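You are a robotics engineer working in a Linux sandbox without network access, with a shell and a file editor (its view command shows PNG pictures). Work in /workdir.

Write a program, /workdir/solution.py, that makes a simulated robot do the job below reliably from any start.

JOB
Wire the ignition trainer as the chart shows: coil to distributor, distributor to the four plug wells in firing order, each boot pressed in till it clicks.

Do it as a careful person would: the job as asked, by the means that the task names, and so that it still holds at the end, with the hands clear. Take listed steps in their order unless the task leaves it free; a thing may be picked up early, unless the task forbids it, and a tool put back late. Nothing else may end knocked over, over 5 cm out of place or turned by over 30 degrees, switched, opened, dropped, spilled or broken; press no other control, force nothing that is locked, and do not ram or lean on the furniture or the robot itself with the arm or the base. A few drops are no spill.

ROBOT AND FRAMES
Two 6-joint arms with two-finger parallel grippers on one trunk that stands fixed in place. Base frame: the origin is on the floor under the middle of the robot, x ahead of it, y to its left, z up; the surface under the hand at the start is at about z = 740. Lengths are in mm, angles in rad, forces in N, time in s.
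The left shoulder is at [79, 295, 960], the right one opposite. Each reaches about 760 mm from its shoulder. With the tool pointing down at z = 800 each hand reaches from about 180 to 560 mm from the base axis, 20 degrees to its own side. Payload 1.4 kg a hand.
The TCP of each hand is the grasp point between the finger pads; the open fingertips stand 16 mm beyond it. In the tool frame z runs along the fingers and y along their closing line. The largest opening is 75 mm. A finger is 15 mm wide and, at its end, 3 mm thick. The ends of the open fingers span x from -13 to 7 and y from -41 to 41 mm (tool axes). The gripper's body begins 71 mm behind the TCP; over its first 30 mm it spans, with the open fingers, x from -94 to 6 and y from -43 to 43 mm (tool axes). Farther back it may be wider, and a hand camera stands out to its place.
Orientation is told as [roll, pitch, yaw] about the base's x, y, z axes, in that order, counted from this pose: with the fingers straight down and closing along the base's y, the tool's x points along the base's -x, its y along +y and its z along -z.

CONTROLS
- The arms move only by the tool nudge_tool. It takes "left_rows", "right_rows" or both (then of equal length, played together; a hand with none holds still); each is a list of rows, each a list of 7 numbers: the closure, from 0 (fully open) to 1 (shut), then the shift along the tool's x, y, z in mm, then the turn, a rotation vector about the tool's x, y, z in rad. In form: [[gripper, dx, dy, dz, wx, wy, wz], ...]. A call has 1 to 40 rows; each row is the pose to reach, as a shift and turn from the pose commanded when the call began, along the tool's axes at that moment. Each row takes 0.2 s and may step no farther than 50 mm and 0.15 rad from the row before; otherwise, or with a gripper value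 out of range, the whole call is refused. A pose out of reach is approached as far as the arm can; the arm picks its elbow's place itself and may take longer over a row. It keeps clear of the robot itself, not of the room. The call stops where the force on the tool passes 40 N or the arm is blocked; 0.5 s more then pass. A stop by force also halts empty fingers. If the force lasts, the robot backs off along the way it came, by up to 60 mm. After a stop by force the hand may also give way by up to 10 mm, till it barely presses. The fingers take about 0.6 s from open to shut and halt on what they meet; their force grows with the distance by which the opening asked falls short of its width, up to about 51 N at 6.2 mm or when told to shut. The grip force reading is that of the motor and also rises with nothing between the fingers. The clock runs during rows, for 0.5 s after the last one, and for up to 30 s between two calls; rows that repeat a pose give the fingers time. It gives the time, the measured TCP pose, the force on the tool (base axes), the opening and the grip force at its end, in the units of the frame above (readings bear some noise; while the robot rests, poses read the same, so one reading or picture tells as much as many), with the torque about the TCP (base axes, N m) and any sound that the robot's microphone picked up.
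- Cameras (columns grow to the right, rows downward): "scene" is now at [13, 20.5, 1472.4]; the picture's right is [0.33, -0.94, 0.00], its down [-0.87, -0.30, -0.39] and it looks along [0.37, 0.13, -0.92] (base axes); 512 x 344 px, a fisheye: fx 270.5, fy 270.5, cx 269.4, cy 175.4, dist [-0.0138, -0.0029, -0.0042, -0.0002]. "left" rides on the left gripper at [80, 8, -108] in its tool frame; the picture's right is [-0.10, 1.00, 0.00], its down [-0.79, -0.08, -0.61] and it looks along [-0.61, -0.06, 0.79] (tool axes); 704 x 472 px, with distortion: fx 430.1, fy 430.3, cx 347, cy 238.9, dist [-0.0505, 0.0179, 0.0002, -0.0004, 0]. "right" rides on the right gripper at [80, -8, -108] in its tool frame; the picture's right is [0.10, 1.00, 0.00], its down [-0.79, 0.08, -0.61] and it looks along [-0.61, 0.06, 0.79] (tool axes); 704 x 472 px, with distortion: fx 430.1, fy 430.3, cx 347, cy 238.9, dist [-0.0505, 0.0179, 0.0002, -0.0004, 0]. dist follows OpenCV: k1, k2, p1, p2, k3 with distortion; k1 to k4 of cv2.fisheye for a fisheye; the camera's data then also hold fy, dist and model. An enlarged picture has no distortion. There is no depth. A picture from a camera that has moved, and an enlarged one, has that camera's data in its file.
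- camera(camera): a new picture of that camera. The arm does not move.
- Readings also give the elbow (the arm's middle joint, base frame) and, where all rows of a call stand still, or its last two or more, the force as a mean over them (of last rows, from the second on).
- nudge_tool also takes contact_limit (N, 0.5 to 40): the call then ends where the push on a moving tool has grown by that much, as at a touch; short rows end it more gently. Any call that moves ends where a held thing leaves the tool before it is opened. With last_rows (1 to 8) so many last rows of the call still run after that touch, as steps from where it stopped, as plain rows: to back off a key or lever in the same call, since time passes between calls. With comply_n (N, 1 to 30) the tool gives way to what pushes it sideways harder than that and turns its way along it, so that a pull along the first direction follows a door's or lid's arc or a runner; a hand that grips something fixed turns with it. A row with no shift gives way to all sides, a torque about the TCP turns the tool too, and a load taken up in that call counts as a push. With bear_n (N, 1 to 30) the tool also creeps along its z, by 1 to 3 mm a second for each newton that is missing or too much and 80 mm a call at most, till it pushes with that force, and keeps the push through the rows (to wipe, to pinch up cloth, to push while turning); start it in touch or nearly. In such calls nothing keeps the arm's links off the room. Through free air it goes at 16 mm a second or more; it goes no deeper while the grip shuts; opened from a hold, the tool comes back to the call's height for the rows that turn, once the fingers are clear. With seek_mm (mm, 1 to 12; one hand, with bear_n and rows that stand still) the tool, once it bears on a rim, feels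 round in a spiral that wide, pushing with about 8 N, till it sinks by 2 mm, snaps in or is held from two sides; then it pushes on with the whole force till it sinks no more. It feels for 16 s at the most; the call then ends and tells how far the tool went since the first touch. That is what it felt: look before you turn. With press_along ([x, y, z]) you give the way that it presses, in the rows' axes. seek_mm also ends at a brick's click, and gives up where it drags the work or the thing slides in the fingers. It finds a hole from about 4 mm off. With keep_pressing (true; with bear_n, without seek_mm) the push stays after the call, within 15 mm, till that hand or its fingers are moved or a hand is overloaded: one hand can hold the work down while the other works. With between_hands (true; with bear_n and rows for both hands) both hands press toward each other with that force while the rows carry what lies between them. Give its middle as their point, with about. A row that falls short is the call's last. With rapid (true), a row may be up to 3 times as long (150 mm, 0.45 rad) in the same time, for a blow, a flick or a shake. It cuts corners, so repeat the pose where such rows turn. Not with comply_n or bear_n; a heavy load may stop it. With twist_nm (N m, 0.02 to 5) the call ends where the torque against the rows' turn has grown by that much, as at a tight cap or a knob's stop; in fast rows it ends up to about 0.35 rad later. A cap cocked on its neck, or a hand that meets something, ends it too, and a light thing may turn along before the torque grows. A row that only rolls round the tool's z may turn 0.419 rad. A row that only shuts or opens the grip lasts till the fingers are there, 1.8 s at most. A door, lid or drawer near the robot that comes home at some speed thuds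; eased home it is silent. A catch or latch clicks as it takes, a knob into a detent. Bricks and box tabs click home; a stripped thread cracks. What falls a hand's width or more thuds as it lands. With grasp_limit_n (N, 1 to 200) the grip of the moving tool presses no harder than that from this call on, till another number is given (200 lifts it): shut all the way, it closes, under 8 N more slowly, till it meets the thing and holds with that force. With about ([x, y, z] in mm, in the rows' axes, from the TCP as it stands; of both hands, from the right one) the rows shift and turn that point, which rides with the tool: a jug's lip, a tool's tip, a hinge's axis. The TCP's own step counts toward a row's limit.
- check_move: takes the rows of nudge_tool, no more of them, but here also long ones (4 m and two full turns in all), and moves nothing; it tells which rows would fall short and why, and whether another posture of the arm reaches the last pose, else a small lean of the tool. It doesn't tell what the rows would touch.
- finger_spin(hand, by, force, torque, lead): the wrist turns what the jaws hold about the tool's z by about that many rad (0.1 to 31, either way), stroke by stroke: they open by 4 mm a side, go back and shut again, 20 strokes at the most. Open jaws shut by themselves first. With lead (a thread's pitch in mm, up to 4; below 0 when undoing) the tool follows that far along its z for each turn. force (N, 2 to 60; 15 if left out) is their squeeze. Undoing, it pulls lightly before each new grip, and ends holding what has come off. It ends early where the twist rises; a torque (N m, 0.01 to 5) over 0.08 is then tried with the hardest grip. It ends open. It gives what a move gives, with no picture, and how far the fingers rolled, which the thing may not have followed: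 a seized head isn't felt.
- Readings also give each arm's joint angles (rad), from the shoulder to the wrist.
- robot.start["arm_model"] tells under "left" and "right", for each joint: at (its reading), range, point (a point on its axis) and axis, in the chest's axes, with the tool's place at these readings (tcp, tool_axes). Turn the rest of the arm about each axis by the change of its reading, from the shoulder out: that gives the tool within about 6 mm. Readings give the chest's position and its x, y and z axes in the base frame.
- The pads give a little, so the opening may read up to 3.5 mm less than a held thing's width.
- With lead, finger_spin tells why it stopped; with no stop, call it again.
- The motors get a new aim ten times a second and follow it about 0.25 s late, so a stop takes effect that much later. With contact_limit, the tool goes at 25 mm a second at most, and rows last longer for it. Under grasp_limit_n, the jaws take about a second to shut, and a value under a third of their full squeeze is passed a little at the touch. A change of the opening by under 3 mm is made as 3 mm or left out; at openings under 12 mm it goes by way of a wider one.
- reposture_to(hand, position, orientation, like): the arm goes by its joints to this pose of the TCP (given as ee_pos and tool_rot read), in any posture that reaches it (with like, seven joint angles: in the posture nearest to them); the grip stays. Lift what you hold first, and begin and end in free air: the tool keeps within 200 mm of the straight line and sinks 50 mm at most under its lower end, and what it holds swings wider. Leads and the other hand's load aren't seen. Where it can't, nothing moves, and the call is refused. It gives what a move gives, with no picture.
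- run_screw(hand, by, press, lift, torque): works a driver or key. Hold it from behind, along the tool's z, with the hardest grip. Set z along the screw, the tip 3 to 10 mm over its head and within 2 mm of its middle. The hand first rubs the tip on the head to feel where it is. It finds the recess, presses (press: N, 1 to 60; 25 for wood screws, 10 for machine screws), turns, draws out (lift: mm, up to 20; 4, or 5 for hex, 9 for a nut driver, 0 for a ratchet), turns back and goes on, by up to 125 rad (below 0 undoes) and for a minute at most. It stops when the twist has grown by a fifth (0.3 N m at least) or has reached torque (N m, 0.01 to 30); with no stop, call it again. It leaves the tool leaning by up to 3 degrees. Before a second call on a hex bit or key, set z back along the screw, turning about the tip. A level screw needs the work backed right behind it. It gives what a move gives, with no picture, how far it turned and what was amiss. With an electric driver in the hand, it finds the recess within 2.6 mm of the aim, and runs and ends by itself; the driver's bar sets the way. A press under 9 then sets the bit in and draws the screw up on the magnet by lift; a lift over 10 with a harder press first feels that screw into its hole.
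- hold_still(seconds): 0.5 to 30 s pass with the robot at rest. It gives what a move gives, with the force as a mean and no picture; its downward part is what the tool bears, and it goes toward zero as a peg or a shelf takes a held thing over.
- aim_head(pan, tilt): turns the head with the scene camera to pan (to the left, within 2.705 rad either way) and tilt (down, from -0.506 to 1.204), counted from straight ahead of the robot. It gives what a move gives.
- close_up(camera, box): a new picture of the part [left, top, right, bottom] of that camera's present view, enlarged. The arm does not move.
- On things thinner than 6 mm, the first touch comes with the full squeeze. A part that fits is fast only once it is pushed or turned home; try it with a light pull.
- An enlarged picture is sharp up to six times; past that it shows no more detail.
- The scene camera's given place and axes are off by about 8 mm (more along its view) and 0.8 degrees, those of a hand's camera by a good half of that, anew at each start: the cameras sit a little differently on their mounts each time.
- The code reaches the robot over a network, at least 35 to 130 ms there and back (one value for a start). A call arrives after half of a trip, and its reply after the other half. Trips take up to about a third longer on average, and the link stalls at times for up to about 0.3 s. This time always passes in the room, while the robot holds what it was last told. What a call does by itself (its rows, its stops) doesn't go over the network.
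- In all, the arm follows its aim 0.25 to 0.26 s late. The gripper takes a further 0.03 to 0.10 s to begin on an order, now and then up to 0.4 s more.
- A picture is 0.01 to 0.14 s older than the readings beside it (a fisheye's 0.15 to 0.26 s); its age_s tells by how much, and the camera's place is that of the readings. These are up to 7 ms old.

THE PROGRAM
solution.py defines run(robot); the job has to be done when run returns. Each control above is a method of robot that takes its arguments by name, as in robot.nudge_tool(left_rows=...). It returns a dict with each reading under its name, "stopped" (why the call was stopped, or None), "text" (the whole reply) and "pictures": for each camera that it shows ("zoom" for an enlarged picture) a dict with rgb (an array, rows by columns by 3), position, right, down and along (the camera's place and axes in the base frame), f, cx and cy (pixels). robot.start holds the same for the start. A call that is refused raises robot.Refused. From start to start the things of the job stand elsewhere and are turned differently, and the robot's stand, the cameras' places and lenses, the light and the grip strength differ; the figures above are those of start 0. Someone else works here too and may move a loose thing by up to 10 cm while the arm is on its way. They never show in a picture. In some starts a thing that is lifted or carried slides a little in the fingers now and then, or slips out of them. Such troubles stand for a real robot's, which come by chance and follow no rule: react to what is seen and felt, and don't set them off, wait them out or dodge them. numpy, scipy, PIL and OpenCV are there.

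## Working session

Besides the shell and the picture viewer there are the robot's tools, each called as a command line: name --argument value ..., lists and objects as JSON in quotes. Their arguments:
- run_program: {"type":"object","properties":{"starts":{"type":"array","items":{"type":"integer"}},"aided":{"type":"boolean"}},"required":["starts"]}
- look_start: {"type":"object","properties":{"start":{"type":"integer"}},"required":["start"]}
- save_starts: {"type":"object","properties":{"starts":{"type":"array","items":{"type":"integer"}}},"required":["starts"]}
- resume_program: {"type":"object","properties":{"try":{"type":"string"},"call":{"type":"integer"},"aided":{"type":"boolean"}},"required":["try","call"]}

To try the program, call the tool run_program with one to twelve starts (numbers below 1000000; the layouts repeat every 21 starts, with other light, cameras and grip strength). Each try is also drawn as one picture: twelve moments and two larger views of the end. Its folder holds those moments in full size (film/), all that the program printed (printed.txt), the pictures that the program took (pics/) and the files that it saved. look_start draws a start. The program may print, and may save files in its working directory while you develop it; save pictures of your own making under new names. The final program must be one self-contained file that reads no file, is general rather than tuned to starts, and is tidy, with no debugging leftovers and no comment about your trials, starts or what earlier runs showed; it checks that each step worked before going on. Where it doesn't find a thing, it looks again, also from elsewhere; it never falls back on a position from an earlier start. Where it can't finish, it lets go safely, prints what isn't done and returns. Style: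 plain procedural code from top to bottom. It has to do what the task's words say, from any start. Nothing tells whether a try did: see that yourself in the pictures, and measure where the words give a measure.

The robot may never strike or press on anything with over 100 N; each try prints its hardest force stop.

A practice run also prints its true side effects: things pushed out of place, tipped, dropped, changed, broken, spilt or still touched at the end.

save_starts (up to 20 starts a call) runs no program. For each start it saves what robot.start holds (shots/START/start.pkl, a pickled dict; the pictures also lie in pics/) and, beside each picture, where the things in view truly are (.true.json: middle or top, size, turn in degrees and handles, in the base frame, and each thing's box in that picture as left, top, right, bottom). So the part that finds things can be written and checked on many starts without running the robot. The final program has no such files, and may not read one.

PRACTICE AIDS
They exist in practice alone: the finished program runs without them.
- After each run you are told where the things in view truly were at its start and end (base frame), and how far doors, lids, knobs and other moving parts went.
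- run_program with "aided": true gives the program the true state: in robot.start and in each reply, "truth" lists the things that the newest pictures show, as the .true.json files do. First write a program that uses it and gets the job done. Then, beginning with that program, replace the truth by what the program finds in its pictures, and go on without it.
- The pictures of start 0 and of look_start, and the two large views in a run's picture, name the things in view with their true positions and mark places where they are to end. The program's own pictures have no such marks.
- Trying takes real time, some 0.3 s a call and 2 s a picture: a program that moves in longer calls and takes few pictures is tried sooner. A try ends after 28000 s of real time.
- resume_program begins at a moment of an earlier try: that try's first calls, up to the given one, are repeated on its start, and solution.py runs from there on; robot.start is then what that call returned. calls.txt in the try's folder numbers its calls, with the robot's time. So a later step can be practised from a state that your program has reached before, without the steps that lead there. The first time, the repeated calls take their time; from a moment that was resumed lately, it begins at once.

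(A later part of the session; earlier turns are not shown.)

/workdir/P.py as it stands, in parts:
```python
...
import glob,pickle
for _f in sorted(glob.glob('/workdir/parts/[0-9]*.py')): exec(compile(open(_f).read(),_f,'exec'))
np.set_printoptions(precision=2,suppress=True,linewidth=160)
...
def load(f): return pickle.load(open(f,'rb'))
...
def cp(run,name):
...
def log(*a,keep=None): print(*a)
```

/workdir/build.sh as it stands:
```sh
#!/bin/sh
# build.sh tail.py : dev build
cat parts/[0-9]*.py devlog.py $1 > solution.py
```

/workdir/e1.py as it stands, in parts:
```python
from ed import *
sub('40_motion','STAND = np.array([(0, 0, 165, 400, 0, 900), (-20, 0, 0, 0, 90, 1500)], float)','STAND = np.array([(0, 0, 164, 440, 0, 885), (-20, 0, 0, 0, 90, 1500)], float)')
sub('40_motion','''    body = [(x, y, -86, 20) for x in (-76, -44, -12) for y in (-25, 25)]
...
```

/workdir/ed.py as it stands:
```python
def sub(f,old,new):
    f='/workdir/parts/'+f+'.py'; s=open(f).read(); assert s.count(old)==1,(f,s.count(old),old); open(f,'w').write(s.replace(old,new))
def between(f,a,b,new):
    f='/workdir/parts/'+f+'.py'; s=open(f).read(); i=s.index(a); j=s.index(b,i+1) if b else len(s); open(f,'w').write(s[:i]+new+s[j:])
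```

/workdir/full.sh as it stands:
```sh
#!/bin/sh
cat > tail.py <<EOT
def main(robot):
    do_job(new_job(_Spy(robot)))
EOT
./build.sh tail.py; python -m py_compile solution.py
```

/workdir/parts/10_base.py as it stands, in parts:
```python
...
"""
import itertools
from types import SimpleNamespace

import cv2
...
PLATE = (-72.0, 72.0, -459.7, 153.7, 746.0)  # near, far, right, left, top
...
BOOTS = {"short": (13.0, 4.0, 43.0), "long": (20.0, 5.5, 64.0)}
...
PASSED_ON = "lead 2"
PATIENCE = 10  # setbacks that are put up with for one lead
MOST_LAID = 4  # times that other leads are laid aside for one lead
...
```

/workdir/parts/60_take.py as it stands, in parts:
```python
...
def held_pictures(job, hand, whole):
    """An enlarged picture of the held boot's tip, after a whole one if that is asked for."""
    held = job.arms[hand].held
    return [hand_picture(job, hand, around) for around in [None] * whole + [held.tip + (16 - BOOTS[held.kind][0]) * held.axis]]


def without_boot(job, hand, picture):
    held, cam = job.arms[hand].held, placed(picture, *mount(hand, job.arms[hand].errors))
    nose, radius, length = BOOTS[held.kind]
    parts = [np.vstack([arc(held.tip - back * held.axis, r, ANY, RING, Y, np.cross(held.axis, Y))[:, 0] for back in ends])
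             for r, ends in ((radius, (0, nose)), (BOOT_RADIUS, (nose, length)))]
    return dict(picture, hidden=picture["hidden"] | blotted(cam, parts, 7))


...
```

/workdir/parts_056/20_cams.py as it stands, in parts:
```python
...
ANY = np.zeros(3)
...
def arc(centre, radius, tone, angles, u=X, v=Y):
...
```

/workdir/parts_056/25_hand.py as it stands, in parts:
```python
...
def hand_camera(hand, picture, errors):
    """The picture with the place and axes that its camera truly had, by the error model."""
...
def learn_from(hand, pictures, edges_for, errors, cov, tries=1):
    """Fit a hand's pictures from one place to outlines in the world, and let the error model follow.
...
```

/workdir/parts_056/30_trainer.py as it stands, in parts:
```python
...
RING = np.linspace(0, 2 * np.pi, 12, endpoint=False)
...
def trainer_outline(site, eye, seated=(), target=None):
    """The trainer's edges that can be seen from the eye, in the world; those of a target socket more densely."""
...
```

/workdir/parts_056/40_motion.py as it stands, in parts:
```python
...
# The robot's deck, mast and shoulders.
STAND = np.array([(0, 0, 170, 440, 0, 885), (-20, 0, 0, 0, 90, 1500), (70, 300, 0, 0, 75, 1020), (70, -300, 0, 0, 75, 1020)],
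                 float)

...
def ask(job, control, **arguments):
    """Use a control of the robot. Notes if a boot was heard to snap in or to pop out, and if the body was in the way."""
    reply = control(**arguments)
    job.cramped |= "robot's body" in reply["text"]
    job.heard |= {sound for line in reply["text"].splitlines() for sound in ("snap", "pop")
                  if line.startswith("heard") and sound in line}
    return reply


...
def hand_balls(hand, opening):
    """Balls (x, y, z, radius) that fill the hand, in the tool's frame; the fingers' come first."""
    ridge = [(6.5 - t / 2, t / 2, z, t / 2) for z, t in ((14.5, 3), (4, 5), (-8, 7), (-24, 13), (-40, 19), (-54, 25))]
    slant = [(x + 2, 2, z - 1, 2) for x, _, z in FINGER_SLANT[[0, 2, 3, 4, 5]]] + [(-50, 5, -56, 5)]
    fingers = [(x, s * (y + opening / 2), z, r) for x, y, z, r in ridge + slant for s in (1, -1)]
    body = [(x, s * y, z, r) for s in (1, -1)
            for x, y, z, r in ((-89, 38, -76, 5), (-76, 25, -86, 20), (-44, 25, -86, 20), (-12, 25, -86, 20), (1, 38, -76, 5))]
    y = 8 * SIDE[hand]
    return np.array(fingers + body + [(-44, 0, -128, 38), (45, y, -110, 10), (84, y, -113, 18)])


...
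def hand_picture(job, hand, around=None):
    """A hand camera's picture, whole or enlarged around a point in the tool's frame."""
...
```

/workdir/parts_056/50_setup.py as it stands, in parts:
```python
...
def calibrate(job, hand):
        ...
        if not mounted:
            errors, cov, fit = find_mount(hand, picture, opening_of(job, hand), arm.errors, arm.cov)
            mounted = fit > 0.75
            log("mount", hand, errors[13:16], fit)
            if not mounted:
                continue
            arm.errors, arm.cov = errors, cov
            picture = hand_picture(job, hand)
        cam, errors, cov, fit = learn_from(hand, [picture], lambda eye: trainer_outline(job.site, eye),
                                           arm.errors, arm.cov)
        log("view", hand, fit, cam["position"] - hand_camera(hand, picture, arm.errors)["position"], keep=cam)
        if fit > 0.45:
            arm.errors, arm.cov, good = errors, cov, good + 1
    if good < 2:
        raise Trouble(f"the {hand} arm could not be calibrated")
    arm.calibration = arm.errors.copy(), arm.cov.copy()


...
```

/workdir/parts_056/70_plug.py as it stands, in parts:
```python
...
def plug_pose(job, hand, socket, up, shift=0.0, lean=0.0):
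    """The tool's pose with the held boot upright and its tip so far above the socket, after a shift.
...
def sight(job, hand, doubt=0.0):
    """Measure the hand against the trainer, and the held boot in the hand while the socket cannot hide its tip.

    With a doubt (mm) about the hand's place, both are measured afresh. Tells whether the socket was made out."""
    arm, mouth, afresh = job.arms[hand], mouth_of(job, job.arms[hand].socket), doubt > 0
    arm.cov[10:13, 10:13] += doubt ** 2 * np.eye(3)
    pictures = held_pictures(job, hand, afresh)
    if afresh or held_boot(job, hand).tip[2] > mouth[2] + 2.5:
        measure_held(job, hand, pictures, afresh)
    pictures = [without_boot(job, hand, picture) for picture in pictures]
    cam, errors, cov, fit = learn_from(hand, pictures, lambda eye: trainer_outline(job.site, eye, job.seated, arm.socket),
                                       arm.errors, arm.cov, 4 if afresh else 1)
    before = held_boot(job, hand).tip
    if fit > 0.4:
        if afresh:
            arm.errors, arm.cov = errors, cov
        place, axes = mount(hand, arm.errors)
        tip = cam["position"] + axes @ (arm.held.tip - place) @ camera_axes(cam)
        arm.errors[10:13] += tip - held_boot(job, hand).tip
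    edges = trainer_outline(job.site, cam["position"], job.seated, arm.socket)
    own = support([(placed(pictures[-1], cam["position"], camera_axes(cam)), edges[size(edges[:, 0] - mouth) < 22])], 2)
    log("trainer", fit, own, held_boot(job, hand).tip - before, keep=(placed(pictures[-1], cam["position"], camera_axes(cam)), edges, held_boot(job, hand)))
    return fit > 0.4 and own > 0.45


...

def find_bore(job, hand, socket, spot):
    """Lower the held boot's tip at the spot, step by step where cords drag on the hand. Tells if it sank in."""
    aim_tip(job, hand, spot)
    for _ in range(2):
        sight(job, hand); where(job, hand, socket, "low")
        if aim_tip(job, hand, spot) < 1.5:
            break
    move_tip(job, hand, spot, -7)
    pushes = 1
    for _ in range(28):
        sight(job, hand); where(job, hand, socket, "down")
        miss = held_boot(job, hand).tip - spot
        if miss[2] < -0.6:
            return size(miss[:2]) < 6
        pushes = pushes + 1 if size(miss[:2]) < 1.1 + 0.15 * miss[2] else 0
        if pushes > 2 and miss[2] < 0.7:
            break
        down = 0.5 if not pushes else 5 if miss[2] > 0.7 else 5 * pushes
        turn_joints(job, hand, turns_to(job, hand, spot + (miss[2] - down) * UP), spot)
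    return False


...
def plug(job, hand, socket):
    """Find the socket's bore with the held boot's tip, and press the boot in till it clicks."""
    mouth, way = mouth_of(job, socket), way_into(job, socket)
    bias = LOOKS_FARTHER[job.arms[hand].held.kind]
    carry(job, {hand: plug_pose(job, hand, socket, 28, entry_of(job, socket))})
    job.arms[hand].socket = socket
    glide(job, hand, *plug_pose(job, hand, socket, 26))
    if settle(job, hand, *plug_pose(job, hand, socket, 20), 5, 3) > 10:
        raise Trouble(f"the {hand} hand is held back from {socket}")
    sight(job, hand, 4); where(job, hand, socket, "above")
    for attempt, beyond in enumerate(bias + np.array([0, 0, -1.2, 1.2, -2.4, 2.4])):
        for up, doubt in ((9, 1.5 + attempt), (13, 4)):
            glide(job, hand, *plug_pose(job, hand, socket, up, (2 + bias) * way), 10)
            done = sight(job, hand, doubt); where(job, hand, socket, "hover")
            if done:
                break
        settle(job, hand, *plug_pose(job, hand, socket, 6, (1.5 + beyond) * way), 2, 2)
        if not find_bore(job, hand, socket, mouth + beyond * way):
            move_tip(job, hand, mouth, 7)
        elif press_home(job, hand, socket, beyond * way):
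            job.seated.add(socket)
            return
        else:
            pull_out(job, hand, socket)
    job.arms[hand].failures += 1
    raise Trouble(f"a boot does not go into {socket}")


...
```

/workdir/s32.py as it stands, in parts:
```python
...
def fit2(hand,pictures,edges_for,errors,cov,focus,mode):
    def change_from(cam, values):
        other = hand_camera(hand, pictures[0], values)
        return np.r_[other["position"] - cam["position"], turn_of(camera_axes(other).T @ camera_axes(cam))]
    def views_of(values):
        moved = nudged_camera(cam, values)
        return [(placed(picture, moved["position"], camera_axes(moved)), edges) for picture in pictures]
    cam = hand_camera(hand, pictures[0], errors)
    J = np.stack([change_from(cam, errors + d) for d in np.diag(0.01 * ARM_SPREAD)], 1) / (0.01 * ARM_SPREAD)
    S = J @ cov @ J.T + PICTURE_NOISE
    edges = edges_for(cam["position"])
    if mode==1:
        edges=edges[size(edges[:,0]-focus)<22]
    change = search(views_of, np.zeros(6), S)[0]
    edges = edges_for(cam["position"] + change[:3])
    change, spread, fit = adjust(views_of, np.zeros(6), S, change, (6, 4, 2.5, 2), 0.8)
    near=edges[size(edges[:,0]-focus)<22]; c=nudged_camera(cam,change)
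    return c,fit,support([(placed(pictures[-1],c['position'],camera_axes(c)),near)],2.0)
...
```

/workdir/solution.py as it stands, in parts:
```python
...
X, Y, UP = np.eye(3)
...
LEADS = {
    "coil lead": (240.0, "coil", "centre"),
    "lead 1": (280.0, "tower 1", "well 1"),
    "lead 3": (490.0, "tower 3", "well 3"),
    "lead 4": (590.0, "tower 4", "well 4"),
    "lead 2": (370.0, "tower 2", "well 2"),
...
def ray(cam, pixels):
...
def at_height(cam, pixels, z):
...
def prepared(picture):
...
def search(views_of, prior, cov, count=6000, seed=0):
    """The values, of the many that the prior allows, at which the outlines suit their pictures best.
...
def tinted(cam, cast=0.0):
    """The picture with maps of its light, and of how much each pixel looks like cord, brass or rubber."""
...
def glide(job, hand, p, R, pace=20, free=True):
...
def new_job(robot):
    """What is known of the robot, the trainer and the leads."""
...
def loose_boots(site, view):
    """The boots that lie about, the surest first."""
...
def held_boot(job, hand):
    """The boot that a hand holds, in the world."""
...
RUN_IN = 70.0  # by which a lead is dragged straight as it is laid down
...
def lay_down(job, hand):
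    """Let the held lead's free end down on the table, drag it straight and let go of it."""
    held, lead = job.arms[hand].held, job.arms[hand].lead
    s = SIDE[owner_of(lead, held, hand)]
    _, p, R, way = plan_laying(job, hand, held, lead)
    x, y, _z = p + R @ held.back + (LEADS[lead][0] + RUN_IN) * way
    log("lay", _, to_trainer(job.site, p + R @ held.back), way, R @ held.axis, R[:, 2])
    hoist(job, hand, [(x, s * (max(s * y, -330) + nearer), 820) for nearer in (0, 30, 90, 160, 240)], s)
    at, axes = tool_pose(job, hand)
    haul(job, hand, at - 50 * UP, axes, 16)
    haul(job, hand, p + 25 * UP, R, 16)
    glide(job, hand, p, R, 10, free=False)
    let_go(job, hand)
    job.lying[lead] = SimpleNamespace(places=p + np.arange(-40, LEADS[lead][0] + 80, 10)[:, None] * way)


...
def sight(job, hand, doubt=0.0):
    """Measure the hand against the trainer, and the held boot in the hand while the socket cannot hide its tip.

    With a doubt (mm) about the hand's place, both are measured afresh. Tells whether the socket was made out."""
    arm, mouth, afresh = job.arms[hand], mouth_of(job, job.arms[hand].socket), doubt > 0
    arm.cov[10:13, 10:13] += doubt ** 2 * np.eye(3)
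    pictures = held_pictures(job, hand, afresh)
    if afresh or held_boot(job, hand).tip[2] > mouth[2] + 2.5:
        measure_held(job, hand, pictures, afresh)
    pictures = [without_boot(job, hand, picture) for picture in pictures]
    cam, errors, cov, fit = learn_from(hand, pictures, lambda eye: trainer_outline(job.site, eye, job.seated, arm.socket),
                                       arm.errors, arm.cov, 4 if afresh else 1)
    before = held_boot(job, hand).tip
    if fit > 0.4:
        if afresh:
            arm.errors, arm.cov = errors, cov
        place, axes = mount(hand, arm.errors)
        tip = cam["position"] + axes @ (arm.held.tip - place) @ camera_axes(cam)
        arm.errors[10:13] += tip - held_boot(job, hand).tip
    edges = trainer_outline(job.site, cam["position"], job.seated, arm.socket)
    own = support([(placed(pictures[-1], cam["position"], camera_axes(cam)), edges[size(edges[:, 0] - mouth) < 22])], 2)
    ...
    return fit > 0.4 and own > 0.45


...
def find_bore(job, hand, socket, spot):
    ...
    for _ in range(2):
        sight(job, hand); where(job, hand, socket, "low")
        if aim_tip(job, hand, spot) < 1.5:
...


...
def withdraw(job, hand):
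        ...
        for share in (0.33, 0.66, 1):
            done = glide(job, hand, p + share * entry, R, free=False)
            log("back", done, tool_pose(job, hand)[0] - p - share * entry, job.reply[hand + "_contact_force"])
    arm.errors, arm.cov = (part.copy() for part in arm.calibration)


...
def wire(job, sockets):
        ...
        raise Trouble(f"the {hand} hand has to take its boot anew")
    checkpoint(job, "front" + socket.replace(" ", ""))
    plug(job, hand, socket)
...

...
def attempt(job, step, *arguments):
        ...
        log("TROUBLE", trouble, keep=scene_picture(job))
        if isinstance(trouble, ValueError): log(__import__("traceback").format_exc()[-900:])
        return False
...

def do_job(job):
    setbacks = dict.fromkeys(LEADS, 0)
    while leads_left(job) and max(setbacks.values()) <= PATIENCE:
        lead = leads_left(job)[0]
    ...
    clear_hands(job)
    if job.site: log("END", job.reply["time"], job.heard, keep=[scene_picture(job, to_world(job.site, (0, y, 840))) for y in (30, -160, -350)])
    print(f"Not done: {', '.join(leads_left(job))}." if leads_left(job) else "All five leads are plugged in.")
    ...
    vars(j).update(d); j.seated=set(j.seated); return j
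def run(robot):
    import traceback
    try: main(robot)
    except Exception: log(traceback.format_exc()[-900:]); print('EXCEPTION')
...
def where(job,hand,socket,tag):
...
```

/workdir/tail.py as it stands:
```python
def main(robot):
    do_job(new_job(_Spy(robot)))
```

```bash
cd /workdir && cat parts/20_cams.py parts/25_hand.py parts/30_trainer.py
```

```text
# ---------------------------------------------------------------- cameras and outlines

def camera_axes(cam):
    return np.array([cam["right"], cam["down"], cam["along"]], float)


def placed(cam, position, axes):
    return dict(cam, position=position, right=axes[0], down=axes[1], along=axes[2])


def nudged_camera(cam, change):
    """The camera after a shift (the first three values) and a turn about its own place."""
    return placed(cam, cam["position"] + change[:3], camera_axes(cam) @ turn(change[3:6]).T)


def project(cam, points):
    local = (np.asarray(points, float) - cam["position"]) @ camera_axes(cam).T
    flat = local[..., :2] / np.maximum(local[..., 2:], 1.0)
    r2 = np.sum(flat ** 2, -1, keepdims=True)
    k = cam.get("dist")
    if cam.get("model") == "fisheye":
        angle = np.arctan(np.sqrt(r2 + 1e-12))
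        flat = flat * angle * np.polyval([*k[::-1], 1], angle ** 2) / np.sqrt(r2 + 1e-12)
    elif k is not None:
        r2, skew = np.minimum(r2, 2.0), np.array([k[3], k[2]])
        radial = np.polyval([k[4], k[1], k[0], 1], r2)
        flat = flat * (radial + 2 * flat @ skew[:, None]) + r2 * skew
    return flat * (cam["f"], cam.get("fy", cam["f"])) + (cam["cx"], cam["cy"])


def ray(cam, pixels):
    pixels = np.asarray(pixels, float)
    K = np.array([[cam["f"], 0, cam["cx"]], [0, cam.get("fy", cam["f"]), cam["cy"]], [0, 0, 1]])
    undo = cv2.fisheye.undistortPoints if cam.get("model") == "fisheye" else cv2.undistortPoints
    flat = undo(pixels.reshape(-1, 1, 2), K, np.array(cam.get("dist", [0] * 4), float))
    local = np.c_[flat.reshape(-1, 2), np.ones(len(flat))]
    return unit(local @ camera_axes(cam)).reshape(*pixels.shape[:-1], 3)


def at_height(cam, pixels, z):
    d = ray(cam, pixels)
    return cam["position"] + d * (z - cam["position"][2]) / d[..., 2:]


def in_view(cam, pixels, rim=4):
    height, width = cam["rgb"].shape[:2]
    return np.all((pixels > rim) & (pixels < (width - 1 - rim, height - 1 - rim)), -1)


def prepared(picture):
    smooth = cv2.GaussianBlur(picture["rgb"].astype(np.float32), (0, 0), 0.8)
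    return dict(picture, smooth=smooth, tones=np.log(smooth + 20))


def sample(image, pixels):
    grid = pixels.astype(np.float32).reshape(len(pixels), -1, 2)
    values = cv2.remap(image, grid, None, cv2.INTER_LINEAR, borderMode=cv2.BORDER_REPLICATE)
    return values.reshape(*pixels.shape[:-1], *image.shape[2:])


# An outline is an array of samples: place, direction along the edge, outward direction, and the
# way in which the colour's logarithm changes outward (all zero: any change).
DARK = np.array([1, 1, 1]) / 3
RED = np.array([-1, 0.5, 0.5])
BRASS = np.array([-0.4, -0.6, 1])
ANY = np.zeros(3)


def outline(places, along, outward, tone):
    return np.stack(np.broadcast_arrays(places, along, outward, tone), 1)


def arc(centre, radius, tone, angles, u=X, v=Y):
    c, s = np.cos(angles)[:, None], np.sin(angles)[:, None]
    return outline(centre + radius * (c * u + s * v), c * v - s * u, c * u + s * v, tone)


def line(a, b, outward, tone, count):
    a, b = np.array(a, float), np.array(b, float)
    return outline(a + (b - a) * (np.arange(count)[:, None] + 0.5) / count, unit(b - a), outward, tone)


def flanks(eye, a, b, radius, tone, count):
    """The two sides of a cylinder from a to b, as seen from the eye."""
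    axis = unit(b - a)
    toward = across(eye - a, axis)
    lean = radius / max((eye - a) @ toward, 2 * radius)
    sides = [lean * toward + s * np.sqrt(1 - lean ** 2) * np.cross(axis, toward) for s in (1, -1)]
    return np.concatenate([line(a + radius * n, b + radius * n, n, tone, count) for n in sides])


def drawn(cam, edges):
    """An outline's pixels, its outward normals there, and which samples can be seen."""
    pixels, ahead, beside = project(cam, [edges[:, 0], edges[:, 0] + 0.2 * edges[:, 1],
                                          edges[:, 0] + 0.2 * edges[:, 2]])
    normals = unit((ahead - pixels)[:, ::-1] * (1, -1))
    normals *= np.where(np.sum(normals * (beside - pixels), -1) < 0, -1, 1)[:, None]
    seen = in_view(cam, pixels) & ((edges[:, 0] - cam["position"]) @ cam["along"] > 20)
    if "hidden" in cam:
        seen &= sample(cam["hidden"], pixels[:, None])[:, 0] == 0
    return pixels, normals, seen


def contrast(cam, pixels, step, tone):
    change = sample(cam["tones"], pixels + step) - sample(cam["tones"], pixels - step)
    return np.where(tone.any(-1), np.sum(change * tone, -1), 0.6 * size(change))


def snap(cam, edges, reach):
    """For each sample the best edge within reach (px): its pixel, its normal and a weight."""
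    pixels, normals, seen = drawn(cam, edges)
    n, rows = normals[:, None], np.arange(len(edges))
    steps = np.arange(-reach - 0.5, reach + 0.6, 0.5)
    found = contrast(cam, pixels[:, None] + steps[:, None] * n, n, edges[:, None, 3])
    inner = found[:, 1:-1]
    peaks = (inner >= found[:, 2:]) & (inner > found[:, :-2])
    merit = peaks * np.sqrt(np.clip(inner, 0, 0.6)) * np.exp(-0.5 * (steps[1:-1] / reach) ** 2)
    best = merit.argmax(1)
    pixels = pixels + steps[best + 1, None] * normals
    # The edge proper lies where the colour is half way between those of its two sides.
    for _ in range(2):
        colours = sample(cam["smooth"], pixels[:, None] + np.linspace(-2, 2, 9)[:, None] * n)
        jump = colours[:, -1:] - colours[:, :1]
        share = np.sum((colours - colours[:, :1]) * jump, -1) / (np.sum(jump ** 2, -1) + 1e-6)
        offset = 2.25 - 0.5 * np.clip(share, 0, 1).sum(1)
        pixels = pixels + np.clip(offset, -0.7, 0.7)[:, None] * normals
    return pixels, normals, seen * peaks[rows, best] * np.clip((inner[rows, best] - 0.04) / 0.1, 0, 1)


def search(views_of, prior, cov, count=6000, seed=0):
    """The values, of the many that the prior allows, at which the outlines suit their pictures best.

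    views_of(values) lists pairs of a camera and an outline. Gives the values and their merit."""
    root, dice, parts = np.linalg.cholesky(cov), np.random.default_rng(seed), []
    nudged = [views_of(prior + 0.05 * column) for column in root.T]
    for k, (cam, edges) in enumerate(views_of(prior)):
        pixels, normals, seen = drawn(cam, edges)
        seen = np.flatnonzero(seen)[::1 + seen.sum() // 160]
        slopes = np.array([(project(v[k][0], v[k][1][seen, 0]) - pixels[seen]) / 0.05 for v in nudged])
        if len(seen):
            parts.append((cam, pixels[seen, None], normals[seen, None], edges[seen, None, 3], slopes))
    if not parts:
        return prior, 0.0
    slopes = np.concatenate([part[4] for part in parts], 1)
    motion = np.einsum("inc,jnc->ij", slopes, slopes) / slopes.shape[1]
    step = max(np.sqrt(np.trace(motion)) / 6, 2.0)
    draws = 1.2 * dice.standard_normal((count, len(prior)))
    while True:
        merit = np.concatenate([
            np.clip(contrast(cam, pixels + np.einsum("di,inc->ndc", draws, slope), step * normals, tone)
                    / 0.25, -1, 1) for cam, pixels, normals, tone, slope in parts]).mean(0)
        merit -= 0.006 * np.sum(draws ** 2, 1)
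        best = draws[np.argsort(-merit)[:40]]
        if step < 1.6:
            return prior + root @ best[0], merit.max()
        spread = np.linalg.cholesky(np.linalg.inv(2 * np.eye(len(prior)) + 2 * motion / step ** 2))
        draws = (best[:, None] + dice.standard_normal((40, 30, len(prior))) @ spread.T)
        draws, step = np.vstack([best, *draws]), step / 1.5


def support(views, within=1.2):
    """The share of the visible samples that lie on a fitting edge of their picture."""
    hits = total = 0
    for cam, edges in views:
        pixels, _, seen = drawn(cam, edges)
        found, _, weight = snap(cam, edges, 2 * within)
        hits += np.sum(weight * (size(found - pixels) < within))
        total += seen.sum()
    return hits / max(total, 12)


def adjust(views_of, prior, cov, start=None, reaches=(8, 5, 3, 2, 2), noise=0.6):
    """Fit values to pictures: the values, their covariance and the support that they find."""
    x = np.array(prior if start is None else start, float)
    belief, deltas = np.linalg.inv(cov), 0.01 * np.sqrt(np.diag(cov))

    def pixels_at(values):
        return np.concatenate([project(cam, edges[:, 0]) for cam, edges in views_of(values)])

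    for reach in reaches:
        found, normals, weight = (np.concatenate(part) for part in
                                  zip(*[snap(cam, edges, reach) for cam, edges in views_of(x)]))
        pixels = pixels_at(x)
        miss = np.sum((found - pixels) * normals, -1)
        J = np.stack([np.sum((pixels_at(x + d) - pixels) * normals, -1) for d in np.diag(deltas)], 1)
        J, step = J / deltas, np.zeros(len(x))
        for scale in np.linspace(reach, max(noise, reach / 4), 6):
            w = weight / (1 + ((miss - J @ step) / scale) ** 2) ** 2 / max(noise, reach / 3) ** 2
            information = belief + J.T @ (w[:, None] * J)
            step = np.linalg.solve(information, J.T @ (w * miss) + belief @ (prior - x))
        x = x + step
    return x, np.linalg.inv(information), support(views_of(x), 2 * noise)



# ---------------------------------------------------------------- the hand and its camera

# A finger, in tool axes and outward from its inner face: its ridge on the camera's side and the
# slanting edge of its inner face.
FINGER_RIDGE = np.array([(6.5, 3, 16), (6.5, 4, 8), (6.5, 5.6, 0), (6.5, 6.7, -8), (6.5, 12.7, -24),
                         (6.5, 19.5, -40)])
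FINGER_SLANT = np.array([(-4.9, 0, 16), (-8.4, 0, 12), (-14.1, 0, 6), (-20.2, 0, -2), (-29.1, 0, -16),
                         (-41.2, 0, -34)])


def mount(hand, errors=np.zeros(19)):
    """The hand camera's place and axes in the tool's frame."""
    s = SIDE[hand]
    along = unit([-0.609, -0.06 * s, 0.791])
    right = across(np.array([-0.0975 * s, 0.995, 0]), along)
    axes = np.array([right, np.cross(along, right), along])
    return np.array([79.8, 7.8 * s, -108]) + errors[13:16], axes @ turn(errors[16:19]).T


def joints_at_picture(hand, picture):
    place, axes = mount(hand)
    R = camera_axes(picture).T @ axes
    return solve(hand, picture["position"] - R @ place, R)[0]


def hand_camera(hand, picture, errors):
    """The picture with the place and axes that its camera truly had, by the error model."""
    p, R = true_tool(hand, picture["joints"], errors)
    place, axes = mount(hand, errors)
    return placed(picture, p + R @ place, axes @ R.T)


def finger_outline(opening):
    parts = []
    for s in (1, -1):
        ridge, slant = ((edge + (0, opening / 2, 0)) * (1, s, 1) for edge in (FINGER_RIDGE, FINGER_SLANT))
        parts += [line(a, b, s * Y, DARK, 4) for a, b in itertools.pairwise(ridge)]
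        parts += [line(a, b, (UP - X) / 2 - s * Y, DARK, 4) for a, b in itertools.pairwise(slant)]
        parts.append(line(ridge[0] - 2.7 * s * Y, ridge[0] - 0.5 * s * Y, UP, DARK, 4))
    return np.concatenate(parts)


def blotted(cam, bodies, rim):
    """A mask of what convex bodies, given by their corners, hide from the camera."""
    mask = np.zeros(cam["rgb"].shape[:2], np.uint8)
    for corners in bodies:
        hull = cv2.convexHull(np.clip(project(cam, corners), -9000, 9000).astype(np.int32))
        cv2.fillConvexPoly(mask, hull, 1)
        cv2.polylines(mask, [hull], True, 1, rim)
    return mask


def finger_bodies(opening):
    """The fingers, slice by slice, in the tool's frame."""
    ridge = np.vstack([FINGER_RIDGE, (6.5, 27, -64)])
    bodies = []
    for s, (a, b) in itertools.product((1, -1), itertools.pairwise(ridge)):
        corners = [corner for x, y, z in (a, b) for corner in
                   ((x, y, z), (x, 0, z), (np.interp(z, (-64, -2, 16), (-62, -20.2, -4.9)), 0, z))]
        bodies.append((np.array(corners) + (0, opening / 2, 0)) * (1, s, 1))
    return bodies + [np.array(list(itertools.product((7, -94), (-70, 70), (-56, -66))))]


def find_mount(hand, picture, opening, errors, cov):
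    """Refine the camera's mount from the fingers in its picture; also tell how well they fit."""
    edges, picture = finger_outline(opening), dict(picture, hidden=0 * picture["hidden"])

    def views_of(values):
        return [(placed(picture, *mount(hand, np.r_[errors[:13], values])), edges)]

    start = search(views_of, errors[13:], cov[13:, 13:])[0]
    values, spread, fit = adjust(views_of, errors[13:], cov[13:, 13:], start, (5, 3, 2))
    errors, cov = np.r_[errors[:13], values], cov.copy()
    cov[13:, 13:] = spread + np.diag([0.3] * 3 + [0.002] * 3) ** 2
    return errors, cov, fit


PICTURE_NOISE = np.diag([0.8] * 3 + [0.004] * 3) ** 2  # of a camera's pose, beyond the error model


def learn_from(hand, pictures, edges_for, errors, cov, tries=1):
    """Fit a hand's pictures from one place to outlines in the world, and let the error model follow.

    Gives the fitted camera, the new errors and their covariance, and the fit's support."""
    def change_from(cam, values):
        other = hand_camera(hand, pictures[0], values)
        return np.r_[other["position"] - cam["position"], turn_of(camera_axes(other).T @ camera_axes(cam))]

    def views_of(values):
        moved = nudged_camera(cam, values)
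        return [(placed(picture, moved["position"], camera_axes(moved)), edges) for picture in pictures]

    cam = hand_camera(hand, pictures[0], errors)
    J = np.stack([change_from(cam, errors + d) for d in np.diag(0.01 * ARM_SPREAD)], 1) / (0.01 * ARM_SPREAD)
    S = J @ cov @ J.T + PICTURE_NOISE
    edges, fits = edges_for(cam["position"]), []
    for start in [search(views_of, np.zeros(6), S, seed=seed)[0] for seed in range(tries)]:
        edges = edges_for(cam["position"] + start[:3])
        fits.append(adjust(views_of, np.zeros(6), S, start, (6, 4, 2.5, 2), 0.8))
    change, spread, fit = max(fits, key=lambda fit: fit[2] - 0.005 * fit[0] @ np.linalg.solve(S, fit[0]))
    gain = cov @ J.T @ np.linalg.inv(S)
    learnt = errors + gain @ change
    learnt += gain @ (J @ (learnt - errors) - change_from(cam, learnt))
    return nudged_camera(cam, change), learnt, cov - gain @ (S - spread) @ gain.T, fit


# ---------------------------------------------------------------- the trainer

# Solids are upright blocks with round corners: middle (x, y), half sizes, corner radius and top.
TRAINER_SOLIDS = np.array(
    [(0, -153, 72, 306, 0, 746), (0, -258, 34, 160, 10, 790), (0, 0, 0, 0, 48, 819), (0, 104, 0, 0, 26, 826)]
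    + [(x, y, 0, 0, 16 if "well" in name else 10, z) for name, (x, y, z) in SOCKETS.items()], float)
RING = np.linspace(0, 2 * np.pi, 12, endpoint=False)


def gap_to(solids, points):
    beside = size(np.maximum(np.abs(points[..., None, :2] - solids[:, :2]) - solids[:, 2:4], 0)) - solids[:, 4]
    return np.maximum(beside, points[..., None, 2] - solids[:, 5]).min(-1)


def to_world(site, points):
    return np.asarray(points, float) @ site.axes.T + site.origin


def to_trainer(site, points):
    return (points - site.origin) @ site.axes


def with_boots(seated):
    """The trainer's solids with the boots that are in these sockets."""
    boots = [(x, y, 0, 0, BOOT_RADIUS, z + (50 if "well" in name else 36))
             for name, (x, y, z) in SOCKETS.items() if name in seated]
    return np.vstack([TRAINER_SOLIDS, *boots])


def socket_outline(name, eye, empty, count):
    """A socket's edges as seen from the eye, in the trainer's frame, with count samples on a short edge."""
    bore, rim, wall = {"well": (5.9, 13.5, 15.6), "coil": (4.3, 8.1, 10.3)}.get(name[:4], (4.3, 7.3, 9.4))
    mouth = np.array(SOCKETS[name], float)
    sight, fan = unit(eye - mouth), np.linspace(0.5, 1.2, count)
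    parts, rims = [flanks(eye, mouth - 2 * UP, mouth - 10 * UP, wall, ANY, count)], []
    angles = np.arctan2(sight[1], sight[0]) + np.r_[-fan, fan]
    if empty:
        rims.append(arc(mouth, rim, ANY, angles + np.pi * (sight[2] > 0)))
    if empty and sight[2] > 0.08:
        ring = np.linspace(0, 2 * np.pi, 3 * count, endpoint=False)
        parts.append(arc(mouth, bore, DARK if "well" in name else ANY, ring))
    if "well" not in name:
        rims.append(arc(mouth - 1.2 * UP, wall, ANY, angles[::2]))
        rims.append(arc(mouth, rim, ANY, angles[1::2]) if empty else arc(mouth, 8.9, -DARK, angles[1::2]))
    for edges in rims if sight[2] < 0.4 else ():
        edges[:, 2] = UP
        parts.append(edges)
    return np.concatenate(parts)


def trainer_outline(site, eye, seated=(), target=None):
    """The trainer's edges that can be seen from the eye, in the world; those of a target socket more densely."""
    eye, parts = to_trainer(site, eye), []
    blocks = ((PLATE, TABLE, DARK, (50, 30, 14, 14)),  # the plate, its name tag and the cover's flange
              ((-69.2, -54.9, -353.1, -162.9, 746), 746, -DARK, (12, 12, 5, 5)),
              ((-50.2, 50.2, -434.9, -80.7, 753), 746, -DARK, (20, 0, 8, 8)))
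    for (near, far, right, left, top), foot, tone, counts in blocks:
        sides = (((near, right), (near, left), -X), ((far, right), (far, left), X),
                 ((near, right), (far, right), -Y), ((near, left), (far, left), Y))
        for (a, b, outward), count in zip(sides, counts):
            z = foot if (eye[:2] - a) @ outward[:2] > 0 else top
            parts.append(line((*a, z), (*b, z), outward, tone, count))
    parts += [arc(np.array([-61, y, 749.3]), 5.3, -DARK, RING[::2]) for y in (143.2, -449.2)]
    parts += [socket_outline(name, eye, name not in seated, 10 if name == target else 4) for name in SOCKETS]
    skirt = arc(790.1 * UP, 47.7, RED, np.arctan2(eye[1], eye[0]) + np.linspace(-1.2, 1.2, 14))
    skirt[:, 2] = -UP
    edges = np.concatenate(parts + [skirt, flanks(eye, 792 * UP, 814 * UP, 47.7, RED, 6),
                                    flanks(eye, 104 * Y + 755 * UP, 104 * Y + 805 * UP, 26.7, DARK, 6)])
    sights = edges[:, :1] + unit(eye - edges[:, :1]) * np.r_[3:30:3, 30:240:7][:, None]
    edges = edges[(gap_to(with_boots(seated), sights) > -1.5).all(1)]
    edges[:, :3] = edges[:, :3] @ site.axes.T
    edges[:, 0] += site.origin
    return edges


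def spot_trainer(cam):
    """The trainer's rough place and yaw: a dark plate with a red cap, on a light table."""
    tones = cam["tones"]
    light, red = tones.mean(2), np.clip(-tones @ RED, 0, 0.4).astype(np.float32)
    near, far, right, left, top = PLATE
    ys = np.linspace(right + 15, left - 15, 16)
    plate = ([(near + 7, y, top) for y in ys if not -330 < y < -180]
             + [(near + 25, y, top) for y in (60, 100, 140, -70)] + [(x, right + 8, top) for x in (-40, 0, 40)])
    around = ([(near - 10, y, TABLE) for y in ys] + [(-30, y, 790) for y in np.linspace(-100, -420, 8)]
              + [(x, y, TABLE) for x in (-50, -20) for y in (left + 12, right - 12)])
    cap = [(x, y, 822) for x in (-35, -10, 10, 35) for y in (-12, 12)] + [(0, y, 824) for y in (-38, 38, 86, 122)]
    grid = np.stack(np.meshgrid(np.arange(330, 680, 5.0), np.arange(-150, 450, 5.0), [0]), -1).reshape(-1, 1, 3)
    found = []
    for yaw in np.linspace(-0.3, 0.3, 21):
        dark, bright, capped = (sample(image, project(cam, grid + points @ about(UP, yaw).T)).mean(1)
                                for image, points in ((light, plate), (light, around), (red, cap)))
        merit = bright - dark + 2 * capped
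        found.append((merit.max(), *grid[merit.argmax(), 0, :2], yaw))
    return np.array(max(found)[1:])


def site_at(values):
    return SimpleNamespace(origin=np.r_[values[:2], 0], yaw=values[2], axes=about(UP, values[2]))


def fit_trainer(cams, rough, seated, known):
    """The trainer's place and yaw, unless they are known, with the scene camera's error and the support for them."""
    first, doubt = site_at(rough), np.array([12, 12, 0.025]) / (1000 if known else 1)
    edges = trainer_outline(first, cams[0]["position"], seated)

    def views_of(values):
        moved, shifted = site_at(values), edges.copy()
        shifted[:, 0] = to_world(moved, to_trainer(first, edges[:, 0]))
        return [(nudged_camera(cam, values[3:]), shifted) for cam in cams]

    prior = np.r_[rough, np.zeros(6)]
    start = search(views_of, prior, np.diag([*doubt, 3, 3, 8, 0.005, 0.005, 0.005]) ** 2)[0]
    values, _, fit = adjust(views_of, prior, np.diag([*4 * doubt, 5, 5, 8, 0.008, 0.008, 0.008]) ** 2, start)
    return values, fit
```

```bash
cd /workdir && python - <<'E'
from ed import *
sub('20_cams','''    pixels = np.asarray(pixels, float)
    K = np.array([[cam["f"], 0, cam["cx"]], [0, cam.get("fy", cam["f"]), cam["cy"]], [0, 0, 1]])
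    undo = cv2.fisheye.undistortPoints if cam.get("model") == "fisheye" else cv2.undistortPoints
    flat = undo(pixels.reshape(-1, 1, 2), K, np.array(cam.get("dist", [0] * 4), float))
''','''    pixels = np.asarray(pixels, float)
    K = np.array([[cam["f"], 0, cam["cx"]], [0, cam.get("fy", cam["f"]), cam["cy"]], [0, 0, 1]])
    undo = cv2.fisheye.undistortPoints if cam.get("model") == "fisheye" else cv2.undistortPoints
    flat = undo(pixels.reshape(-1, 1, 2), K, np.array(cam.get("dist", [0] * 4), float)) if pixels.size else pixels
''')
sub('70_plug','''    before = held_boot(job, hand).tip
''','''    before = held_boot(job, hand).tip  # dev
''')
sub('70_plug','''            done = glide(job, hand, p + share * entry, R, free=False)
            log("back", done, ''','''            glide(job, hand, p + share * entry, R, free=False)
            log("back", ''')
sub('60_take','x, y, _z = p + R','x, y = (p + R')
sub('60_take','(LEADS[lead][0] + RUN_IN) * way\n','(LEADS[lead][0] + RUN_IN) * way)[:2]\n')
sub('80_job','''log(__import__("traceback").format_exc()[-900:])''','''log(__import__("traceback").format_exc()[-900:])  # dev''')
sub('80_job','''for y in (30, -160, -350)])''','''for y in (30, -160, -350)])  # dev''')
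sub('80_job','''def do_job(job):
    setbacks = dict.fromkeys(LEADS, 0)
''','''def do_job(job):
    setbacks = dict.fromkeys(LEADS, 0)
''')
E
cat > final.py <<'E'
"""parts -> tidy final solution (argv[1], default solution.py)"""
import glob,re,sys,ast
src=''.join(open(f).read() for f in sorted(glob.glob('/workdir/parts/[0-9]*.py')))
out=[]
for l in src.split('\n'):
    if l.endswith('# dev') or re.match(r'\s*(log|checkpoint)\(',l): continue
    out.append(re.sub(r'; where\(.*\)$','',l))
src='\n'.join(out)
old='def do_job(job):\n    setbacks = dict.fromkeys(LEADS, 0)\n'
assert old in src
src=src.replace(old,'def run(robot):\n    job, setbacks = new_job(robot), dict.fromkeys(LEADS, 0)\n')
src=re.sub(r'\n{2,}(# -{20})',r'\n\n\n\1',src)
tree=ast.parse(src)
for w in ('log(','where(job','checkpoint','_N[','keep='):
    for l in src.split('\n'):
        if re.search(r'(?<![\w.])'+re.escape(w),l): print('LEFT',l)
for k,l in enumerate(src.split('\n'),1):
    if len(l)>120: print('LONG',k,len(l),l.strip()[:70])
names=[n.id for n in ast.walk(tree) if isinstance(n,ast.Name) and isinstance(n.ctx,ast.Load)]
for n in tree.body:
    if isinstance(n,(ast.FunctionDef,ast.ClassDef)) and n.name not in names and n.name!='run': print('UNUSED',n.name)
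    if isinstance(n,ast.Assign):
        for t in ast.walk(n):
            if isinstance(t,ast.Name) and isinstance(t.ctx,ast.Store) and t.id not in names: print('UNUSED',t.id)
    if isinstance(n,ast.FunctionDef):
        loads={m.id for m in ast.walk(n) if isinstance(m,ast.Name) and isinstance(m.ctx,ast.Load)}
        for m in ast.walk(n):
            if isinstance(m,ast.Name) and isinstance(m.ctx,ast.Store) and m.id not in loads and m.id!='_': print('unused local',n.name,m.id)
            if isinstance(m,ast.arg) and m.arg not in loads: print('unused arg',n.name,m.arg)
open(sys.argv[1] if len(sys.argv)>1 else '/workdir/solution.py','w').write(src); print(len(src.split('\n')),'lines')
E
python final.py /tmp/final_test.py; python - <<'E'
import sys; sys.path.insert(0,'/workdir')
from P import *
cam=dict(f=400,cx=3,cy=4,position=np.zeros(3),right=X,down=Y,along=UP)
print(ray(cam,np.zeros((0,2))).shape, at_height(cam,np.zeros((0,1,2)),np.arange(4.)[:,None]).shape)
j=cp('057_start101','cal'); v=load('/workdir/runs/057_start101/'+[l for l in open('/workdir/runs/057_start101/log.txt') if ' survey ' in l][0].split('[k')[-1].strip()[:-1].join(['k','.pkl']))
v=dict(v); v=tinted(prepared(v)); v['blue']*=0; print(len(loose_boots(j.site,v))); v['red']*=0; print(len(loose_boots(j.site,v)))
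E
```

```text
LONG 712 125 STAND = np.array([(0, 0, 170, 440, 0, 885), (-20, 0, 0, 0, 90, 1500), 
LONG 757 121 """Use a control of the robot. Notes if a boot was heard to snap in or
LONG 894 127 for x, y, z, r in ((-89, 38, -76, 5), (-76, 25, -86, 20), (-44, 25, -8
LONG 1343 127 return [hand_picture(job, hand, around) for around in [None] * whole +
LONG 1349 122 parts = [np.vstack([arc(held.tip - back * held.axis, r, ANY, RING, Y, 
LONG 1618 122 cam, errors, cov, fit = learn_from(hand, pictures, lambda eye: trainer
unused local spot_trainer far
unused local calibrate cam
unused arg find_bore socket
2069 lines
(0, 3) (0, 4, 3)
10
0
```

```bash
cd /workdir && python - <<'E'
from ed import *
sub('40_motion','''STAND = np.array([(0, 0, 170, 440, 0, 885), (-20, 0, 0, 0, 90, 1500), (70, 300, 0, 0, 75, 1020), (70, -300, 0, 0, 75, 1020)],
                 float)''','''STAND = np.array([(0, 0, 170, 440, 0, 885), (-20, 0, 0, 0, 90, 1500),
                  (70, 300, 0, 0, 75, 1020), (70, -300, 0, 0, 75, 1020)], float)''')
sub('40_motion','Notes if a boot was heard to snap in or to pop out, and if the body was in the way.','Notes if a boot was heard to snap in or pop out, and if the body was in the way.')
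sub('40_motion','''    body = [(x, s * y, z, r) for s in (1, -1)
            for x, y, z, r in ((-89, 38, -76, 5), (-76, 25, -86, 20), (-44, 25, -86, 20), (-12, 25, -86, 20), (1, 38, -76, 5))]
''','''    flank = [(x, 38, -76, 5) for x in (-89, 1)] + [(x, 25, -86, 20) for x in (-76, -44, -12)]
    body = [(x, s * y, z, r) for x, y, z, r in flank for s in (1, -1)]
''')
sub('60_take','''    return [hand_picture(job, hand, around) for around in [None] * whole + [held.tip + (16 - BOOTS[held.kind][0]) * held.axis]]
''','''    pictures = [hand_picture(job, hand)] if whole else []
    return pictures + [hand_picture(job, hand, held.tip + (16 - BOOTS[held.kind][0]) * held.axis)]
''')
sub('60_take','''    parts = [np.vstack([arc(held.tip - back * held.axis, r, ANY, RING, Y, np.cross(held.axis, Y))[:, 0] for back in ends])
             for r, ends''','''    outward = np.cross(held.axis, Y)
    parts = [np.vstack([arc(held.tip - back * held.axis, r, ANY, RING, Y, outward)[:, 0] for back in ends])
             for r, ends''')
sub('60_take','''def without_boot(job, hand, picture):
''','''def without_boot(job, hand, picture):
    """The picture with what the held boot hides left out."""
''')
sub('70_plug','''    cam, errors, cov, fit = learn_from(hand, pictures, lambda eye: trainer_outline(job.site, eye, job.seated, arm.socket),
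                                       arm.errors, arm.cov, 4 if afresh else 1)
''','''    edges_for = partial(trainer_outline, job.site, seated=job.seated, target=arm.socket)
    cam, errors, cov, fit = learn_from(hand, pictures, edges_for, arm.errors, arm.cov, 4 if afresh else 1)
''')
sub('70_plug','''    edges = trainer_outline(job.site, cam["position"], job.seated, arm.socket)
''','''    edges = edges_for(cam["position"])
''')
sub('10_base','import itertools\n','import itertools\nfrom functools import partial\n')
sub('50_setup','''        cam, errors, cov, fit = learn_from(hand, [picture], lambda eye: trainer_outline(job.site, eye),
                                           arm.errors, arm.cov)
        log("view", hand, fit, cam["position"] - hand_camera(hand, picture, arm.errors)["position"], keep=cam)
''','''        _, errors, cov, fit = learn_from(hand, [picture], partial(trainer_outline, job.site), arm.errors, arm.cov)
        log("view", hand, fit, _["position"] - hand_camera(hand, picture, arm.errors)["position"], keep=_)
''')
sub('30_trainer','near, far, right, left, top = PLATE\n    ys','near, _, right, left, top = PLATE\n    ys')
sub('70_plug','def find_bore(job, hand, socket, spot):','def find_bore(job, hand, spot):')
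sub('70_plug','where(job, hand, socket, "low")','where(job, hand, job.arms[hand].socket, "low")')
sub('70_plug','where(job, hand, socket, "down")','where(job, hand, job.arms[hand].socket, "down")')
sub('70_plug','find_bore(job, hand, socket, mouth + beyond * way)','find_bore(job, hand, mouth + beyond * way)')
sub('70_plug','''    for attempt, beyond in enumerate(bias + np.array([0, 0, -1.2, 1.2, -2.4, 2.4])):
        for up, doubt in ((9, 1.5 + attempt), (13, 4)):
            glide(job, hand, *plug_pose(job, hand, socket, up, (2 + bias) * way), 10)
            done = sight(job, hand, doubt); where(job, hand, socket, "hover")
            if done:
                break
''','''    for misses, beyond in enumerate(bias + np.array([0, 0, -1.2, 1.2, -2.4, 2.4])):
        for up, doubt in ((9, 1.5 + misses), (13, 4)):
            glide(job, hand, *plug_pose(job, hand, socket, up, (2 + bias) * way), 10)
            made_out = sight(job, hand, doubt); where(job, hand, socket, "hover")
            if made_out:
                break
''')
sub('10_base','PATIENCE = 10 ','PATIENCE = 12 ')
E
python final.py /tmp/final_test.py; ./full.sh
```

```text
2072 lines
```

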